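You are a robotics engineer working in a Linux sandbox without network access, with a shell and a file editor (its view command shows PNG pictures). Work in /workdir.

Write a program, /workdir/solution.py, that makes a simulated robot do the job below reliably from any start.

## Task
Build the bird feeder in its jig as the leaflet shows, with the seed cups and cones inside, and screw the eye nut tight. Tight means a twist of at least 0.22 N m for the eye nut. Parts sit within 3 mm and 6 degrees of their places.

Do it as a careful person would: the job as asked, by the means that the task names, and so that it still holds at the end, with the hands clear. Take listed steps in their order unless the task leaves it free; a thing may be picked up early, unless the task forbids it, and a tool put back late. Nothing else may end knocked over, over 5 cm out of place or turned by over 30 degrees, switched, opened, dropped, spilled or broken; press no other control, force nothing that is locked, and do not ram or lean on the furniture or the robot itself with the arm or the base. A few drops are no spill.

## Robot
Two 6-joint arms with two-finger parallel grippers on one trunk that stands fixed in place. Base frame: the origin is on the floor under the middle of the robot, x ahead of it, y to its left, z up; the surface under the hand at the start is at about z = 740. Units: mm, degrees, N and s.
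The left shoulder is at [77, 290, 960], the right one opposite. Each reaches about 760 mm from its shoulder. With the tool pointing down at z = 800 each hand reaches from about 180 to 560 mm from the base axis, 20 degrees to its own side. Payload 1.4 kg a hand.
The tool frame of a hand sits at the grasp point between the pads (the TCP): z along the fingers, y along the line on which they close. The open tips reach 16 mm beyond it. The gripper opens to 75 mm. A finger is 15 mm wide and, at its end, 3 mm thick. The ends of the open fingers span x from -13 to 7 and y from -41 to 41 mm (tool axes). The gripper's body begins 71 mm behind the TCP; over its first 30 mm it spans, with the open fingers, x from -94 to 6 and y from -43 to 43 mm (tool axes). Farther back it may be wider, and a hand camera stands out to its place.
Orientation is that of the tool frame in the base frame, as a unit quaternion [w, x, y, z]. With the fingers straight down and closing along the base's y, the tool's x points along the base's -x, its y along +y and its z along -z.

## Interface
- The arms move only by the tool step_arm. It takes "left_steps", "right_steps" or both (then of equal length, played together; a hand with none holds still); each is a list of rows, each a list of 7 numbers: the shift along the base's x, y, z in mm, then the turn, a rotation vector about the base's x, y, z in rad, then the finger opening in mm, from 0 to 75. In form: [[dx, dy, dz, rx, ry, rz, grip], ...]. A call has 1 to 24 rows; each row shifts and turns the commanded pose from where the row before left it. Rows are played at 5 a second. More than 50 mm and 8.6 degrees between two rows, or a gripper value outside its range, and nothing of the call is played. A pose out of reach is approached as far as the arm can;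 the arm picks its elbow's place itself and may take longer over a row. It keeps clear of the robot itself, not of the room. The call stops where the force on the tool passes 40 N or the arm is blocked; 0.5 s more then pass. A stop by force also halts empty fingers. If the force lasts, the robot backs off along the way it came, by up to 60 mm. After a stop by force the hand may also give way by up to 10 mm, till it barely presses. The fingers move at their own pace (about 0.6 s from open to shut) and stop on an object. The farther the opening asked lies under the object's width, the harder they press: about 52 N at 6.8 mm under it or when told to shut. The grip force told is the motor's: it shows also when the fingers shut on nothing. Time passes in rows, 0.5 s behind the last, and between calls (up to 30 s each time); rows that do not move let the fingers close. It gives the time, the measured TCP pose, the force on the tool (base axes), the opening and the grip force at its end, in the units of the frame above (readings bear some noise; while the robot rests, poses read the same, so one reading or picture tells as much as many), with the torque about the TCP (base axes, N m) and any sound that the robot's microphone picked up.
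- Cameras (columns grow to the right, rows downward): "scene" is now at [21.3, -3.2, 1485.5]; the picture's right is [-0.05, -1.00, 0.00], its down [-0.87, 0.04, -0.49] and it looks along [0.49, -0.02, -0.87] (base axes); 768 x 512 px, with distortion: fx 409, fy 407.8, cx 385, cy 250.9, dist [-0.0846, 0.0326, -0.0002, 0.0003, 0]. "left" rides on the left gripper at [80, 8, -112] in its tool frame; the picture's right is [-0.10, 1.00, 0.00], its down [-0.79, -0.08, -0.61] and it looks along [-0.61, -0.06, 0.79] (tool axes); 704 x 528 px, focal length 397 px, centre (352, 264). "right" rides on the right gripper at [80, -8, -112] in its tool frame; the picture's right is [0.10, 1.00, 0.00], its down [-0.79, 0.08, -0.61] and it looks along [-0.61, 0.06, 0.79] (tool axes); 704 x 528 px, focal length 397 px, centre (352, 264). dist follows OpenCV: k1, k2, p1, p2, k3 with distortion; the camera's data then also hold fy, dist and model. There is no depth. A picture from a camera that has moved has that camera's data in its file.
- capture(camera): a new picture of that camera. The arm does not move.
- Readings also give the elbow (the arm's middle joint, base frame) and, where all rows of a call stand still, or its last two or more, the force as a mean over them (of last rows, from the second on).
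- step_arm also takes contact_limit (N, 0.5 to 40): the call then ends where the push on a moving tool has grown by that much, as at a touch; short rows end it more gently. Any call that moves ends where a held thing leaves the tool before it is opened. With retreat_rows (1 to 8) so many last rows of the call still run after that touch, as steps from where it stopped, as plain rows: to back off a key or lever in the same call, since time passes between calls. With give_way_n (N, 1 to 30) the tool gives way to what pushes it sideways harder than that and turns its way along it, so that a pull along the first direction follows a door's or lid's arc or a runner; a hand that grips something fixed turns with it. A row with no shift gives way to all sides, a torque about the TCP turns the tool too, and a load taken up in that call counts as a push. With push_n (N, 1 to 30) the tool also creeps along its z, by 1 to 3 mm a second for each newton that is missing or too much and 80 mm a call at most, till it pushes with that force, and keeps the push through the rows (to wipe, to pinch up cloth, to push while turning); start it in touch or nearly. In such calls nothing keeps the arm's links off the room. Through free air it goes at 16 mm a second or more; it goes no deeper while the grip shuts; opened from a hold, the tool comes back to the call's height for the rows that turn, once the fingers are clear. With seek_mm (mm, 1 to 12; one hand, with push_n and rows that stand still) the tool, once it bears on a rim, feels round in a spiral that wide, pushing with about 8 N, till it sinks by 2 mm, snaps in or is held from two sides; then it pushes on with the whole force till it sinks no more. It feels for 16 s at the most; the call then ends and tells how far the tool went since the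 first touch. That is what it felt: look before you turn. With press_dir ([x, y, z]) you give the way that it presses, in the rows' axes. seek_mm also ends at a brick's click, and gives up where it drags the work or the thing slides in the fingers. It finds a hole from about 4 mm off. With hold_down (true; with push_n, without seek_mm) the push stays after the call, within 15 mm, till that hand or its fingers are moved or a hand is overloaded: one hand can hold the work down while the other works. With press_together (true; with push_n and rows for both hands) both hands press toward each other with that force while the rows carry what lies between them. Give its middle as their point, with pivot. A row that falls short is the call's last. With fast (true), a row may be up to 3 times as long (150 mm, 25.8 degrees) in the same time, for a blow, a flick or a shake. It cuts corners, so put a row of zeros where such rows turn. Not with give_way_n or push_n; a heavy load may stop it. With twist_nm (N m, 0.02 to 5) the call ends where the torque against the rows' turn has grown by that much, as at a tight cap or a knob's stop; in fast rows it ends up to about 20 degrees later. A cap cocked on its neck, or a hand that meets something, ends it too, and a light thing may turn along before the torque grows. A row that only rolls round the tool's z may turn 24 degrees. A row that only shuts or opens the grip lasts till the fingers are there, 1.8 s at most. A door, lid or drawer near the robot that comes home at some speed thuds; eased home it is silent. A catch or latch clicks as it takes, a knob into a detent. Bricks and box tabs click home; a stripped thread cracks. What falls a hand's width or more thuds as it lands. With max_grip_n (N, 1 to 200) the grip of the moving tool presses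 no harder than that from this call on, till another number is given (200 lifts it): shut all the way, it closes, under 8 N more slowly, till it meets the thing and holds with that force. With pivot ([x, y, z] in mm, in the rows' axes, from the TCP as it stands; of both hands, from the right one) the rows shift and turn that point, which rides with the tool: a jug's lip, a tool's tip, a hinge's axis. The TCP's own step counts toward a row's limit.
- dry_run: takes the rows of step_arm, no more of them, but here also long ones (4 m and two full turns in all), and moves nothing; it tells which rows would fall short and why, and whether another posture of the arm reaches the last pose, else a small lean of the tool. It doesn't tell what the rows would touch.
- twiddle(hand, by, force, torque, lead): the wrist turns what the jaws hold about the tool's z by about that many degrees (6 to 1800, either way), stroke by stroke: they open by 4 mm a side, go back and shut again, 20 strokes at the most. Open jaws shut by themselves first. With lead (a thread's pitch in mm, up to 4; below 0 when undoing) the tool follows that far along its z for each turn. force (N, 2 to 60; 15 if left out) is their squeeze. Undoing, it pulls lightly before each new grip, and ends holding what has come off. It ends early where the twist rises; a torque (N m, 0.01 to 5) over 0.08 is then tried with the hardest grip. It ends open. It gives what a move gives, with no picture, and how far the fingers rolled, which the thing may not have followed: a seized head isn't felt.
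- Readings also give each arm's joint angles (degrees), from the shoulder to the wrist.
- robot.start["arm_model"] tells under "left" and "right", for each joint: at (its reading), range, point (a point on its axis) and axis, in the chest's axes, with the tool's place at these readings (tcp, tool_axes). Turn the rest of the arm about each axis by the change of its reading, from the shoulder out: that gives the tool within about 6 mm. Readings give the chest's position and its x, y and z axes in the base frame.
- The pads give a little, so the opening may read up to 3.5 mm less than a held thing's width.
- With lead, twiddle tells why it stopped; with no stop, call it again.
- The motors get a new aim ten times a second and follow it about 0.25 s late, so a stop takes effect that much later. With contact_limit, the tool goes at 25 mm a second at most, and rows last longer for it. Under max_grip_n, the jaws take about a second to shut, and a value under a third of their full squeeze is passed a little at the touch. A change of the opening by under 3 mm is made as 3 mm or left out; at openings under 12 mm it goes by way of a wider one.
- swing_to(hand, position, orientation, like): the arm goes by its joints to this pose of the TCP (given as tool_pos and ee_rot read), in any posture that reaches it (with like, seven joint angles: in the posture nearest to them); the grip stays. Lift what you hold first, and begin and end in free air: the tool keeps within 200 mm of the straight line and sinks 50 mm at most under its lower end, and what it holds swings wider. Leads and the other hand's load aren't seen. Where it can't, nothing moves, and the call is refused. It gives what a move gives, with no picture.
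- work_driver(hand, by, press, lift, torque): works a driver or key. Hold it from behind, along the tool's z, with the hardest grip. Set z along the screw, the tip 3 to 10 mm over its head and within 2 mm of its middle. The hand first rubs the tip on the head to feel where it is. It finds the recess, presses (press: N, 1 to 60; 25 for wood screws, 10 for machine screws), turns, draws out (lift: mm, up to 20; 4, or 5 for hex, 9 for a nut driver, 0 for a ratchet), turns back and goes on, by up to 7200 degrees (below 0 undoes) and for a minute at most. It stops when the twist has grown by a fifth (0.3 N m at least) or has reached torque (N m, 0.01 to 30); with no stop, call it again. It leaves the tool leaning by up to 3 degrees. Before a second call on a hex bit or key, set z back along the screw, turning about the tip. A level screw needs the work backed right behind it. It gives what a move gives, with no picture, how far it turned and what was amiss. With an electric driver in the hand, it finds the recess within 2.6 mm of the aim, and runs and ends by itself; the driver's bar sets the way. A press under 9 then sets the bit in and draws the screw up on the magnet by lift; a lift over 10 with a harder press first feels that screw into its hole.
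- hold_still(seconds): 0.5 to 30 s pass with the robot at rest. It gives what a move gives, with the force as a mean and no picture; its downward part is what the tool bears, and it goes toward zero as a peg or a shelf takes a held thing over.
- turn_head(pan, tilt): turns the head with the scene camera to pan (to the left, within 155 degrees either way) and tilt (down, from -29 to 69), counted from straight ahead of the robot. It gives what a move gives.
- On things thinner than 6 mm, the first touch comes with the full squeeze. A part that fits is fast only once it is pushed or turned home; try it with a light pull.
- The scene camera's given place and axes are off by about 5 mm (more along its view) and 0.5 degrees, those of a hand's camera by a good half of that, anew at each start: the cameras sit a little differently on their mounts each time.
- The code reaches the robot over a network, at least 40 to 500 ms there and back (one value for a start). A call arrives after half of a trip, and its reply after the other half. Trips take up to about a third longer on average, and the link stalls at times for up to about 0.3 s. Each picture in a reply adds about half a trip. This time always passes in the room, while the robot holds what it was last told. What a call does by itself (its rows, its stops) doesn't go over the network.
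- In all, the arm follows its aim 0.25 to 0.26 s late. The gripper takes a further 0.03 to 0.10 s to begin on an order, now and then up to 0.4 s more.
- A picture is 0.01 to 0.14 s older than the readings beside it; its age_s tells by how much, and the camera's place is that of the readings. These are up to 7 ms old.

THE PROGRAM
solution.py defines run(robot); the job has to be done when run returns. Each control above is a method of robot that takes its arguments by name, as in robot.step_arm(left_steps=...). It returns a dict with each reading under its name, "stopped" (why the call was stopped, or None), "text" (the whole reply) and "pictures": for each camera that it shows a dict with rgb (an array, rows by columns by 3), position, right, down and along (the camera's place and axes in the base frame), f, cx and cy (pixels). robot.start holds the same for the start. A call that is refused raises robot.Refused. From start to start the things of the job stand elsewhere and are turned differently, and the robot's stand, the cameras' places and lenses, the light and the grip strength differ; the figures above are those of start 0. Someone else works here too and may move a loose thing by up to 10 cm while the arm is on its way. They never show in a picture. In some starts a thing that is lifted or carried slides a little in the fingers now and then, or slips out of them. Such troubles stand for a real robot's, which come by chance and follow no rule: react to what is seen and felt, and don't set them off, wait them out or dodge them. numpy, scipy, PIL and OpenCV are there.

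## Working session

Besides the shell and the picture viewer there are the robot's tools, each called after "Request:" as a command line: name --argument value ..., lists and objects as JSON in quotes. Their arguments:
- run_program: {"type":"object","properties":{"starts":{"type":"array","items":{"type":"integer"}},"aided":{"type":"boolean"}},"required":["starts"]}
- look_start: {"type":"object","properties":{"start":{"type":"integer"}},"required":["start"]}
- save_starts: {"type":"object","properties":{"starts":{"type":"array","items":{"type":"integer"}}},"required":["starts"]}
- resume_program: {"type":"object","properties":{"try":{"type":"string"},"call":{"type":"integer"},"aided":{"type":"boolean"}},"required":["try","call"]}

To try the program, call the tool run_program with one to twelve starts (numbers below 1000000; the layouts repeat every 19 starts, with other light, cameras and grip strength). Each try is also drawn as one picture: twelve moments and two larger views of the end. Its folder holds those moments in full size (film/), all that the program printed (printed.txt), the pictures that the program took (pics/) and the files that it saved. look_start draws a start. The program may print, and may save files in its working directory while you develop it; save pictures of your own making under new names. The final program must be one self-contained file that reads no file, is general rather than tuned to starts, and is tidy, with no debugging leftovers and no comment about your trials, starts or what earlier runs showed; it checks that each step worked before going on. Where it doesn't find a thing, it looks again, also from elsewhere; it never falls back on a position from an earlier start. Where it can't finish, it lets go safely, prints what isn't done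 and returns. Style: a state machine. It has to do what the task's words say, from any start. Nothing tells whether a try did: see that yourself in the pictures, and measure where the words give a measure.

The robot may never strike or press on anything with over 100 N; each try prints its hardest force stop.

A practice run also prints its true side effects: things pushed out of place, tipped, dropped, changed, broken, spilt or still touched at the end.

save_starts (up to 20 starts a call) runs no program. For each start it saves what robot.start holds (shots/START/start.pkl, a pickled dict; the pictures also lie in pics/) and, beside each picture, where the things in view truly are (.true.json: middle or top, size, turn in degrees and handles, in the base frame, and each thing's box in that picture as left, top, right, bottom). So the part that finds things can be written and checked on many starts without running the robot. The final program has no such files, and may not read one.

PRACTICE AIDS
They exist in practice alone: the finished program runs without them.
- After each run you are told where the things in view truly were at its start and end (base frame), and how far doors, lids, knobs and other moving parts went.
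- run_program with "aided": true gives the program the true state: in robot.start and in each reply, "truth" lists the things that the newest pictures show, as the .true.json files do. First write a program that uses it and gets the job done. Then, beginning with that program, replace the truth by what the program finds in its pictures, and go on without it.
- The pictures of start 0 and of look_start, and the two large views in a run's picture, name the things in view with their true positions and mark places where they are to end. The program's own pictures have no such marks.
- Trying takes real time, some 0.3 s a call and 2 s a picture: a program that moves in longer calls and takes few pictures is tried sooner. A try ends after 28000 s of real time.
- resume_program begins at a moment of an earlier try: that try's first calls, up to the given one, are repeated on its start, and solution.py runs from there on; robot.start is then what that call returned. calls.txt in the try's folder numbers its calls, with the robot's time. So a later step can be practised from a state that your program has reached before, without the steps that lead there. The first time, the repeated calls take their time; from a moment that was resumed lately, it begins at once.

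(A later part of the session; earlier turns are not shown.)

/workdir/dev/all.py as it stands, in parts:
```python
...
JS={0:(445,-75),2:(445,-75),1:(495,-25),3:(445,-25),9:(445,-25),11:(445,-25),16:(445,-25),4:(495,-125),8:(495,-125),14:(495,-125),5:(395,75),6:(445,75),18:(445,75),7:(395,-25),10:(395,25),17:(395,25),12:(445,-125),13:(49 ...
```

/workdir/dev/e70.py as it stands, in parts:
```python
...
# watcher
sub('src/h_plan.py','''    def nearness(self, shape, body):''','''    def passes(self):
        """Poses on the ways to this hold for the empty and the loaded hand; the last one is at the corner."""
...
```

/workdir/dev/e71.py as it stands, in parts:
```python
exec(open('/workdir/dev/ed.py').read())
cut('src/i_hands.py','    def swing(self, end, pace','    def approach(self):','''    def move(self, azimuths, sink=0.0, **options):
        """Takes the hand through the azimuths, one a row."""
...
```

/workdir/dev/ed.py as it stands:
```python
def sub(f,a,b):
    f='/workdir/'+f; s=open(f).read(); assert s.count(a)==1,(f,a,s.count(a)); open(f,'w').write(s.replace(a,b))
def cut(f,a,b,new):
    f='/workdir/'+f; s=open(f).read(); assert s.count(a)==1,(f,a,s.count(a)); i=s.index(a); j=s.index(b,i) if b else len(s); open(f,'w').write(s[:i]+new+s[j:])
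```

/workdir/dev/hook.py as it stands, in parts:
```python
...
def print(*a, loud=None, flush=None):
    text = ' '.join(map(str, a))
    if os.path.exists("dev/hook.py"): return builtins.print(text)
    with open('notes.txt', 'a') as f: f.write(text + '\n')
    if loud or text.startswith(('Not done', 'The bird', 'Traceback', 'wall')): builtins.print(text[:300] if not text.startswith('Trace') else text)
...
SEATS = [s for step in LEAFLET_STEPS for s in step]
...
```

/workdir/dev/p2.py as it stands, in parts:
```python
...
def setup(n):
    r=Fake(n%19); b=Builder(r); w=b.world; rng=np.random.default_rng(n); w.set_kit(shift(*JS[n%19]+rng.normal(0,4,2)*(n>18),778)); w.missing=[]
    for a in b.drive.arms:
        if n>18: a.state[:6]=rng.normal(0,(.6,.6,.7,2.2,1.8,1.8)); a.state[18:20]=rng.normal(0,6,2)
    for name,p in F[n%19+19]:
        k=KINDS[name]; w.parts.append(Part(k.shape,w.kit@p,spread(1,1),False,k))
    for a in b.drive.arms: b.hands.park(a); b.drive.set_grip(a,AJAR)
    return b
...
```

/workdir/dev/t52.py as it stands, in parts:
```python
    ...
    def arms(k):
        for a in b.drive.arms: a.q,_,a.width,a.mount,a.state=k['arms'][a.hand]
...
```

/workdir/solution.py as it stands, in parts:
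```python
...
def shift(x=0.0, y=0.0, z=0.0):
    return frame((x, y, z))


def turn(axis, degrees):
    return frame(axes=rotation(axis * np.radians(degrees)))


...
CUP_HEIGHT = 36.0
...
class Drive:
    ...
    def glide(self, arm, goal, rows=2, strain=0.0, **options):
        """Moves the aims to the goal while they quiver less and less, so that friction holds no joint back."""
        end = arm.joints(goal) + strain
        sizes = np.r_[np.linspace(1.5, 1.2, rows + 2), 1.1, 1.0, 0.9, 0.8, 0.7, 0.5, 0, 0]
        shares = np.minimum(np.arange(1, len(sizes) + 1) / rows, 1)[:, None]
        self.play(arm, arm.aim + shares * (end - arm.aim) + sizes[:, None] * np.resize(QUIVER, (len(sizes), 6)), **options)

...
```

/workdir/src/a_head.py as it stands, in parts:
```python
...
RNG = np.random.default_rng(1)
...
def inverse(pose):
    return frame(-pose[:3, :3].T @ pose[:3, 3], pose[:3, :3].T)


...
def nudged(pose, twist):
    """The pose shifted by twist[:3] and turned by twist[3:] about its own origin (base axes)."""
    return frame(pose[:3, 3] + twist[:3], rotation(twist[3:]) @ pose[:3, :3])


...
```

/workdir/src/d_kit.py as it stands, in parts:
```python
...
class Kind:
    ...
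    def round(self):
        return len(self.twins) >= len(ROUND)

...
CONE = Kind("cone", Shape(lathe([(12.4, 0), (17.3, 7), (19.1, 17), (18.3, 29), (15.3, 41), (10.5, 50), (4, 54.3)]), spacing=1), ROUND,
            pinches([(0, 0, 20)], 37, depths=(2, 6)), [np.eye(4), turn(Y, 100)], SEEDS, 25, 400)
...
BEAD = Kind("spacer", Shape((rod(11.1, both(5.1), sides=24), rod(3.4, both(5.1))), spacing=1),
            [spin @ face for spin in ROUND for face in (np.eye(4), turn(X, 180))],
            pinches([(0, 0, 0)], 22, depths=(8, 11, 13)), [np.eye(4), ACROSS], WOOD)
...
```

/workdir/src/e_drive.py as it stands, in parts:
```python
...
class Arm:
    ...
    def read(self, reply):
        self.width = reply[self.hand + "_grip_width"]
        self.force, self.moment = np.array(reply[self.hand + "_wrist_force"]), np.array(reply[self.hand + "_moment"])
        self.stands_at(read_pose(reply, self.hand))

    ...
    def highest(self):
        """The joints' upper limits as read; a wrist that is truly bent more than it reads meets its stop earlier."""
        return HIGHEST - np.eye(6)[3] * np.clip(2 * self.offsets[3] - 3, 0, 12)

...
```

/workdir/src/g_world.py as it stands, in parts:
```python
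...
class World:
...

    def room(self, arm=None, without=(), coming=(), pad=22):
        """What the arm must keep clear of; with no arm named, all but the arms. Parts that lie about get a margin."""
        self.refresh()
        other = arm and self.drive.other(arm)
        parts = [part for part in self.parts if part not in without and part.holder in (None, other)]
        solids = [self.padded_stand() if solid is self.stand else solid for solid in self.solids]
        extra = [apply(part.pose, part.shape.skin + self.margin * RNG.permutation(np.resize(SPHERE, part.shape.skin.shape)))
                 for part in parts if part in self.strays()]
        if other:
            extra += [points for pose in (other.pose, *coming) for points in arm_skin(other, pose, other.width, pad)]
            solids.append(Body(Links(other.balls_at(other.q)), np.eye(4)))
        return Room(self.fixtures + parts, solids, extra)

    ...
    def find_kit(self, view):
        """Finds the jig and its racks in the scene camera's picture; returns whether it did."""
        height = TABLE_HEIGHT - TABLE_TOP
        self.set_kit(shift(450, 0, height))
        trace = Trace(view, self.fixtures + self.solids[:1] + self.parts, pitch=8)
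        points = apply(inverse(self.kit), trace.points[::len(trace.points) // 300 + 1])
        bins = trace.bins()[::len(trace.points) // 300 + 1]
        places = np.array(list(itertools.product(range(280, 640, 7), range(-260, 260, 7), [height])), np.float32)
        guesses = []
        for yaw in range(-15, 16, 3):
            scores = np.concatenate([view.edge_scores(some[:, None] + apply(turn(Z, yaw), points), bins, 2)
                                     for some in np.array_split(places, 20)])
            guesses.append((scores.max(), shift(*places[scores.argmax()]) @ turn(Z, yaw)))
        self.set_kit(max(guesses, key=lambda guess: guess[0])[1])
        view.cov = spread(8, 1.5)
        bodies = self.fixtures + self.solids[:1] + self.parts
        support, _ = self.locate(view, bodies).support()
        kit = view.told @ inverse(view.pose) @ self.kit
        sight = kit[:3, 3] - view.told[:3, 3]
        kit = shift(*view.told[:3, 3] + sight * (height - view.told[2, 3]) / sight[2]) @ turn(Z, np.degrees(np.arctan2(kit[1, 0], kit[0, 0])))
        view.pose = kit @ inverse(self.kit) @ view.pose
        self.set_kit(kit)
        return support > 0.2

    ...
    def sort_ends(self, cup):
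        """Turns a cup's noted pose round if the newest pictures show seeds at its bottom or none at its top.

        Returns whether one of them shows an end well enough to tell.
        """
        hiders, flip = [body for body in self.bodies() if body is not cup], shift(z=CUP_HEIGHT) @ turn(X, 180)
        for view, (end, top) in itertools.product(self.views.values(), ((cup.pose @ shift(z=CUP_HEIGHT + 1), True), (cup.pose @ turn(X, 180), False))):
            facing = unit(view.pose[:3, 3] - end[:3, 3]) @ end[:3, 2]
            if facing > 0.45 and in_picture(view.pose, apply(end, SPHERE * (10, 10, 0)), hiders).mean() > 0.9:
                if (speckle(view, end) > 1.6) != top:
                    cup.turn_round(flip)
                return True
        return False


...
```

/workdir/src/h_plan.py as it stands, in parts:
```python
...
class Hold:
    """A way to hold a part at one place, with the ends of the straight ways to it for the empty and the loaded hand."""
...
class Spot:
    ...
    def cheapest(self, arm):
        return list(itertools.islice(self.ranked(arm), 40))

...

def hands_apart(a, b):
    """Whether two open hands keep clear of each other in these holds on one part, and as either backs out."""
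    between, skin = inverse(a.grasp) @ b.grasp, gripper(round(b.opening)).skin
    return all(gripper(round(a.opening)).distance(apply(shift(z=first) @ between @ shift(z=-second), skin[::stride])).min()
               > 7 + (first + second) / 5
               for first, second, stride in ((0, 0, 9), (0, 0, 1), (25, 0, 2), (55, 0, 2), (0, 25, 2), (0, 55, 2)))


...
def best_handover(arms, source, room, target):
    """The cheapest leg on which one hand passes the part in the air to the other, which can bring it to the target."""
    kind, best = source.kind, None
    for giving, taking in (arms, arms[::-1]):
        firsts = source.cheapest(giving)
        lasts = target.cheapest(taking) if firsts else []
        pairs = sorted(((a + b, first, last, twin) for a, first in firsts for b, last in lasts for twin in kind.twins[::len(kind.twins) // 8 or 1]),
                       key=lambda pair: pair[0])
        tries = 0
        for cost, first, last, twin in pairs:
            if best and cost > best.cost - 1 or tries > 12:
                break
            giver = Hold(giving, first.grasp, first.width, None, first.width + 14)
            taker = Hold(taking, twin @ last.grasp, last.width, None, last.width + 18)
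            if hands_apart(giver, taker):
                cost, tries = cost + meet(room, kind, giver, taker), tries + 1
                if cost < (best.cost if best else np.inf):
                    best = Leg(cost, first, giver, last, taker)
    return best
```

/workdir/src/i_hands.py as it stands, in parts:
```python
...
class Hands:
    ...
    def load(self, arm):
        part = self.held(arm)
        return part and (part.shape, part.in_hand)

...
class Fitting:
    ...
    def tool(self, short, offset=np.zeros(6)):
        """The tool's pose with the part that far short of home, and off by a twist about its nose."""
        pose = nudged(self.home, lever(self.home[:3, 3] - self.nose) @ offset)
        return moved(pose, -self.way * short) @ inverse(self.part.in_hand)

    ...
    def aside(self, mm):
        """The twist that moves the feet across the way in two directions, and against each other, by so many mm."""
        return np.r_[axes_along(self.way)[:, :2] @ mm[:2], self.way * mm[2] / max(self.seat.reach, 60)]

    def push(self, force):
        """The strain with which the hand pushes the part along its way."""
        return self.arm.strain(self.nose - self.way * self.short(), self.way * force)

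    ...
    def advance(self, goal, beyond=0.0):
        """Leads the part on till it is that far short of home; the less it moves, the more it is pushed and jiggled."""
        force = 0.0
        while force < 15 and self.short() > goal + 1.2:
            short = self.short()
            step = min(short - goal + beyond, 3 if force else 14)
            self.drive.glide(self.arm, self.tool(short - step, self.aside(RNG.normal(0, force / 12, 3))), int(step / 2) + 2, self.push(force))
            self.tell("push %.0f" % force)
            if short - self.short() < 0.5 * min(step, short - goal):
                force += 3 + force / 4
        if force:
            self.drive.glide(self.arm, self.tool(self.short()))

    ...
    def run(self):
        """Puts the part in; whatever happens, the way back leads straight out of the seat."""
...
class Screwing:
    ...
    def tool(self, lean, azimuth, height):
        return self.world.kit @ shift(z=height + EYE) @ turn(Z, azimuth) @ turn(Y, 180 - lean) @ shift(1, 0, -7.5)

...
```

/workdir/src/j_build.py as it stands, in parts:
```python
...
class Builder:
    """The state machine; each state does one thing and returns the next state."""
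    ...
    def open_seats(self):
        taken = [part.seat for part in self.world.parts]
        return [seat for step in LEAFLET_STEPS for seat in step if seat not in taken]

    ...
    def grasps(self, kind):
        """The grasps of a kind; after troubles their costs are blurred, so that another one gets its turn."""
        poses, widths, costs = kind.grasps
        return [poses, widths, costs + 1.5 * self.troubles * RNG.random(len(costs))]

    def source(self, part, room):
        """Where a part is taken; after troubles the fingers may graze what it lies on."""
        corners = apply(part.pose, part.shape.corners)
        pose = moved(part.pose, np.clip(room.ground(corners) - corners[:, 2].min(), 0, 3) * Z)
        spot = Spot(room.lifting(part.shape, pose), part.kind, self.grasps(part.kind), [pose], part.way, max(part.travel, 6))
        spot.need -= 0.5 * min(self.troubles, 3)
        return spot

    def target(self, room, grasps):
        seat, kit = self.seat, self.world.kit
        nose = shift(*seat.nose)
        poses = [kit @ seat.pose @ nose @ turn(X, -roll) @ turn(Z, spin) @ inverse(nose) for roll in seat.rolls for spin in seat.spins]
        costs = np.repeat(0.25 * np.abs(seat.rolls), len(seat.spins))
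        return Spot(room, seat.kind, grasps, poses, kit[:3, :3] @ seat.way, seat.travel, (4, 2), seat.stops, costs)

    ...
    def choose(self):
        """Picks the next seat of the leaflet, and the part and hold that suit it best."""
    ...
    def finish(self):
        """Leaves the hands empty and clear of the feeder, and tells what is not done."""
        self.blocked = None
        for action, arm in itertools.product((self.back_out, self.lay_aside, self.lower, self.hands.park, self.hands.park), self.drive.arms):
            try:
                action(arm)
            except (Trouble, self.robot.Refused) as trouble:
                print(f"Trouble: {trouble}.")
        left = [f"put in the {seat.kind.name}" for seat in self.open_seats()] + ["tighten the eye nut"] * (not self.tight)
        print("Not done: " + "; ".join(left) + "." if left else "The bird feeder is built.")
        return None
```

```bash
cd /workdir; sed -i 's/def room(self, arm=None, without=(), coming=(), pad=22)/def room(self, arm=None, without=(), coming=(), pad=15)/' src/g_world.py; cat > /tmp/t85.py <<'EOF'
import sys
__name__='x'; exec(open('/workdir/dev/p2.py').read())
def jump(n,k):
    b=setup(n); w=b.world
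    for s in SEATS[:k]:
        p=next(p for p in w.parts if p.kind is s.kind and not p.seat); p.seat,p.pose,p.traced=s,w.kit@s.pose,p.kind is not CONE
    return b
for n,k,off in eval(sys.argv[1]):
    b=jump(n,k); t=time.time()
    if off is not None:
        for a in b.drive.arms: a.state[3]=off[0]; a.state[18]=off[1]
    print('=====',n,JS[n%19],[(a.state[:6].round(1),a.state[18:20].round(),a.highest[3].round()) for a in b.drive.arms],flush=True)
    Builder.MOST_ROUNDS=6
    b.run(b.choose); print('open',len(b.open_seats()),'cpu %.0f'%(time.time()-t),flush=True)
EOF
export OMP_NUM_THREADS=1 OPENBLAS_NUM_THREADS=1; (timeout 100 python3 -u /tmp/t85.py "[(39,18,None)]" > /tmp/o1.txt 2>&1 &  timeout 100 python3 -u /tmp/t85.py "[(39,18,(3,14)),(32,18,(3.5,18)),(34,18,(3,10))]" > /tmp/o2.txt 2>&1 & wait); cat /tmp/o1.txt /tmp/o2.txt | cut -c1-220
```

```text
===== 39 (495, -25) [(array([ 0.1, -0.5, -0.8,  0.8,  0.8,  3.4]), array([-4.,  2.]), np.float64(85.0)), (array([ 0.1, -0.1, -0.9, -3.2,  3.5, -0.9]), array([12.,  4.]), np.float64(85.0))]
   == take spacer [ -46 -392  -25] for 18 call 4 cost 11.9 right g [-0.1 -0.  13. ] z [ 0. -0. -1.] [ 0.1  1.  -0.1] stop 0.0 sl 25 ov 0 0 0 HANDOVER 32s
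   -- hand_over spacer [ -47 -391    9] for 18 call 11 cost 13.5 right g [ 0.6  0.2 12.5] z [ 0. -0. -1.] [0.2 1.  0.1] stop 0.0 sl 7 ov 0 0 0 HANDOVER 24s
   -- fit spacer [-104   72  261] for 18 call 24 cost 4.4 left g [  6.   -6.  -10.3] z [ 0.1 -0.7 -0.7] [ 0.6 -0.3 -0.8] stop 6 sl 54 ov 0 0 0  0s
Put in: spacer.
   == take eye nut [  26 -444  -22] for 19 call 34 cost 6.0 right g [ -0.  -12.8   9.4] z [-0.1 -0.2 -1. ] [ 1.  -0.  -0.2] stop 0 sl 33 ov 0 0 0  1s
   -- fit eye nut [  25 -443   11] for 19 call 41 cost 3.7 right g [ 0.1 12.5  9.4] z [-0.1 -0.2 -1. ] [ 1.   0.  -0.2] stop 0 sl 34 ov 0 0 0  0s
Put in: eye nut.
   swing 4.6 right 45 70 -20
   swing 3.2 right 45 69.4 -20.6
   swing 5.9 left 50 -25.3 -85.3
   swing 5.2 right 45 92.2 2.2
   swing 5.5 left 45 -2.7 -62.7
The eye nut is tight.
The bird feeder is built.
open 0 cpu 67
===== 39 (495, -25) [(array([ 0.1, -0.5, -0.8,  3. ,  0.8,  3.4]), array([14.,  2.]), np.float64(82.0)), (array([ 0.1, -0.1, -0.9,  3. ,  3.5, -0.9]), array([14.,  4.]), np.float64(82.0))]
   == take spacer [ -46 -392  -25] for 18 call 4 cost 20.1 right g [ 2.4  0.  12.8] z [-0.2  0.  -1. ] [ 0.2 -0.1 -1. ] stop 0 sl 5 ov 0 6 0  1s
   -- set_down spacer [ -44 -392    9] for 18 call 11 cost 4.6 right g [ 0.3  0.3 13.1] z [-0.2  0.  -1. ] [-0.1 -0.1 -1. ] stop 3 sl 46 ov 0 0 0  31s
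   == take spacer [-115 -390  -25] for 18 call 19 cost 12.7 right g [ 0.1  0.  13. ] z [-0. -0. -1.] [0.3 1.  0.1] stop 0.0 sl 19 ov 0 0 0 HANDOVER 33s
```

```bash
cd /workdir; cat > /tmp/e32.py <<'EOF'
exec(open('/workdir/dev/ed.py').read())
sub('src/h_plan.py','def hands_apart(a, b):','def hands_apart(a, b, margin):')
sub('src/h_plan.py','> 7 + (first + second) / 5','> margin + (first + second) / 5')
sub('src/h_plan.py','if hands_apart(giver, taker):','if hands_apart(giver, taker, 5 if isinstance(source, InHand) else 7):')
EOF
python3 /tmp/e32.py; cat > /tmp/t86.py <<'EOF'
import sys,cProfile,pstats
sys.argv=['x','[]']; exec(open('/tmp/t85.py').read())
b=jump(39,18)
pr=cProfile.Profile(); pr.enable(); s=b.choose(); s=s(); pr.disable()
pstats.Stats(pr).sort_stats('cumtime').print_stats(14)
EOF
cat > /tmp/t87.py <<'EOF'
import sys
sys.argv=['x','[]']; exec(open('/tmp/t85.py').read())
b=jump(39,18); part=next(p for p in b.world.parts if p.kind is BEAD); b.seat=SEATS[18]; arms=b.drive.arms
room=b.world.room(None,[part]); src=b.source(part,room); tg=b.target(room,b.grasps(BEAD))
leg=best_handover(arms,src,room,tg); print(leg.cost,flush=True)
lasts=tg.cheapest(arms[0]); print([round(c,1) for c,h in lasts])
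for k in range(8):
    g=inverse(nudged(np.eye(4),RNG.normal(0,(1.3,.2,.9,.003,.02,.003)))@inverse(leg.first.grasp))
    out=[]
    for m in (7,5,4):
        out.append(sum(hands_apart(Hold(arms[1],g,22,None,36),Hold(arms[0],tw@h.grasp,22,None,40),m) for c,h in lasts for tw in BEAD.twins[::6]))
    print(out,flush=True)
EOF
export OMP_NUM_THREADS=1 OPENBLAS_NUM_THREADS=1; (timeout 70 python3 -u /tmp/t86.py > /tmp/o1.txt 2>&1 &  timeout 50 python3 -u /tmp/t87.py > /tmp/o2.txt 2>&1 & wait); cat /tmp/o1.txt /tmp/o2.txt | cut -c1-200
```

```text
   == take spacer [ -46 -392  -25] for 18 call 4 cost 11.9 right g [-0.1 -0.  13. ] z [ 0. -0. -1.] [ 0.1  1.  -0.1] stop 0.0 sl 25 ov 0 0 0 HANDOVER 39s
         11793354 function calls (11758044 primitive calls) in 41.253 seconds

   Ordered by: cumulative time
   List reduced from 373 to 14 due to restriction <14>

   ncalls  tottime  percall  cumtime  percall filename:lineno(function)
        2    0.001    0.001   41.255   20.628 <string>:78(new)
        1    0.000    0.000   39.802   39.802 /workdir/src/j_build.py:164(make_way)
      2/1    0.000    0.000   39.770   39.770 {built-in method builtins.next}
        2    0.000    0.000   39.770   19.885 /workdir/src/j_build.py:174(<genexpr>)
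        3    0.000    0.000   39.770   13.257 /workdir/src/j_build.py:173(<genexpr>)
        1    0.000    0.000   38.606   38.606 /workdir/src/j_build.py:171(<lambda>)
        1    0.000    0.000   38.606   38.606 /workdir/src/j_build.py:137(detour)
        3    0.000    0.000   38.606   12.869 /workdir/src/j_build.py:142(<genexpr>)
        1    0.001    0.001   36.765   36.765 /workdir/src/j_build.py:140(<lambda>)
        1    0.003    0.003   36.712   36.712 /workdir/src/h_plan.py:345(best_relay)
     2456    0.036    0.000   28.853    0.012 /workdir/src/h_plan.py:250(check)
     2456    0.113    0.000   28.800    0.012 /workdir/src/h_plan.py:276(try_hold)
        7    0.000    0.000   26.780    3.826 /workdir/src/h_plan.py:273(cheapest)
      151    0.023    0.000   26.780    0.177 /workdir/src/h_plan.py:260(ranked)


11.912695029395227
[np.float64(5.8), np.float64(5.8), np.float64(5.8), np.float64(5.8), np.float64(6.3), np.float64(6.3), np.float64(6.3), np.float64(6.3), np.float64(6.2), np.float64(6.2), np.float64(6.2), np.float64(6
[16, 36, 38]
[8, 36, 36]
[20, 36, 38]
[6, 30, 36]
[8, 36, 36]
[8, 18, 28]
[10, 20, 28]
[16, 28, 34]
```

```bash
cd /workdir; cat > /tmp/e33.py <<'EOF'
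exec(open('/workdir/dev/ed.py').read())
sub('src/g_world.py','''        kit = shift(*view.told[:3, 3] + sight * (height - view.told[2, 3]) / sight[2]) @ turn(Z, np.degrees(np.arctan2(kit[1, 0], kit[0, 0])))
''','''        yaw = np.degrees(np.arctan2(kit[1, 0], kit[0, 0]))
        kit = shift(*view.told[:3, 3] + sight * (height - view.told[2, 3]) / sight[2]) @ turn(Z, yaw)
''')
sub('src/g_world.py','''        for view, (end, top) in itertools.product(self.views.values(), ((cup.pose @ shift(z=CUP_HEIGHT + 1), True), (cup.pose @ turn(X, 180), False))):
''','''        ends = ((cup.pose @ shift(z=CUP_HEIGHT + 1), True), (cup.pose @ turn(X, 180), False))
        for view, (end, top) in itertools.product(self.views.values(), ends):
''')
sub('src/h_plan.py','''        pairs = sorted(((a + b, first, last, twin) for a, first in firsts for b, last in lasts for twin in kind.twins[::len(kind.twins) // 8 or 1]),
''','''        twins = kind.twins[::len(kind.twins) // 8 or 1]
        pairs = sorted(((a + b, first, last, twin) for a, first in firsts for b, last in lasts for twin in twins),
''')
sub('src/i_hands.py','''            self.drive.glide(self.arm, self.tool(short - step, self.aside(RNG.normal(0, force / 12, 3))), int(step / 2) + 2, self.push(force))
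''','''            jiggle = self.aside(RNG.normal(0, force / 12, 3))
            self.drive.glide(self.arm, self.tool(short - step, jiggle), int(step / 2) + 2, self.push(force))
''')
sub('src/j_build.py','''        for action, arm in itertools.product((self.back_out, self.lay_aside, self.lower, self.hands.park, self.hands.park), self.drive.arms):
''','''        actions = (self.hands.give_room, self.back_out, self.lay_aside, self.lower, self.hands.park, self.hands.park)
        for action, arm in itertools.product(actions, self.drive.arms):
''')
EOF
python3 /tmp/e33.py; python3 dev/final.py; mkdir -p bak/src_030; cp src/*.py bak/src_030/; cp solution.py bak/solution_030.py; export OMP_NUM_THREADS=1 OPENBLAS_NUM_THREADS=1; cat > /tmp/t88.py <<'EOF'
import sys
sys.argv=['x','[]']; exec(open('/tmp/t85.py').read())
b=jump(41,16); b.run(b.choose)
EOF
cat > /tmp/t89.py <<'EOF'
import runpy,pickle,glob,types
g=runpy.run_path('/workdir/solution.py')
s=pickle.load(open(sorted(glob.glob('/workdir/shots/*/start.pkl'))[0],'rb'))
r=types.SimpleNamespace(start=s,Refused=ValueError)
b=g['Builder'](r); print(b.world.find_kit(g['View'](s['pictures']['scene'])), b.world.kit[:3,3].round())
EOF
(timeout 80 python3 -u /tmp/t88.py > /tmp/o1.txt 2>&1 &  timeout 50 python3 -u /tmp/t89.py > /tmp/o2.txt 2>&1 & wait); cat /tmp/o1.txt /tmp/o2.txt | cut -c1-100; pgrep -af python | head
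```

```text
undefined set()
unused {'_'}
unused attrs set()
3001 lines; longest 137
   == take roof slat [ 40 322 -18] for 16 call 4 cost 11.7 left g [ 19.6   0.  -14.3] z [ 0.  0. -1.
   -- fit roof slat [ 39 321  14] for 16 call 10 cost 8.5 left g [-19.   -0.   14.7] z [-0. -0. -1.]
Put in: roof slat.
   == take ridge board [ 73 453 -32] for 17 call 19 cost 6.8 left g [-6.7  0.  19.8] z [ 0.   0.5 -0
   -- fit ridge board [ 73 451   1] for 17 call 26 cost 3.6 left g [ 5.8 -0.3 20. ] z [ 0.   0.5 -0.
Put in: ridge board.
   == take spacer [-145 -434  -32] for 18 call 39 cost 11.7 right g [ -4.4  -0.  -12.3] z [ 0.1 -0.3
   -- fit spacer [-144 -436    1] for 18 call 46 cost 3.9 right g [-6.1  1.4 11.8] z [ 0.1 -0.3 -0.9
Put in: spacer.
   == take eye nut [-158 -390  -15] for 19 call 57 cost 6.2 right g [ -0.  -12.8   9.4] z [-0.4 -0.2
   -- fit eye nut [-157 -390   16] for 19 call 64 cost 4.1 right g [-0.  14.5  7.3] z [-0.4 -0.2 -0.
Put in: eye nut.
   swing 4.3 right 35 80 -10
   swing 2.7 right 35 79.4 -10.6
   swing 5.1 left 35 -15.4 -75.4
   swing 5.1 right 40 102.0 12.0
   swing 4.4 left 40 7.2 -82.8
The eye nut is tight.
The bird feeder is built.
True [437. -77. 778.]
```

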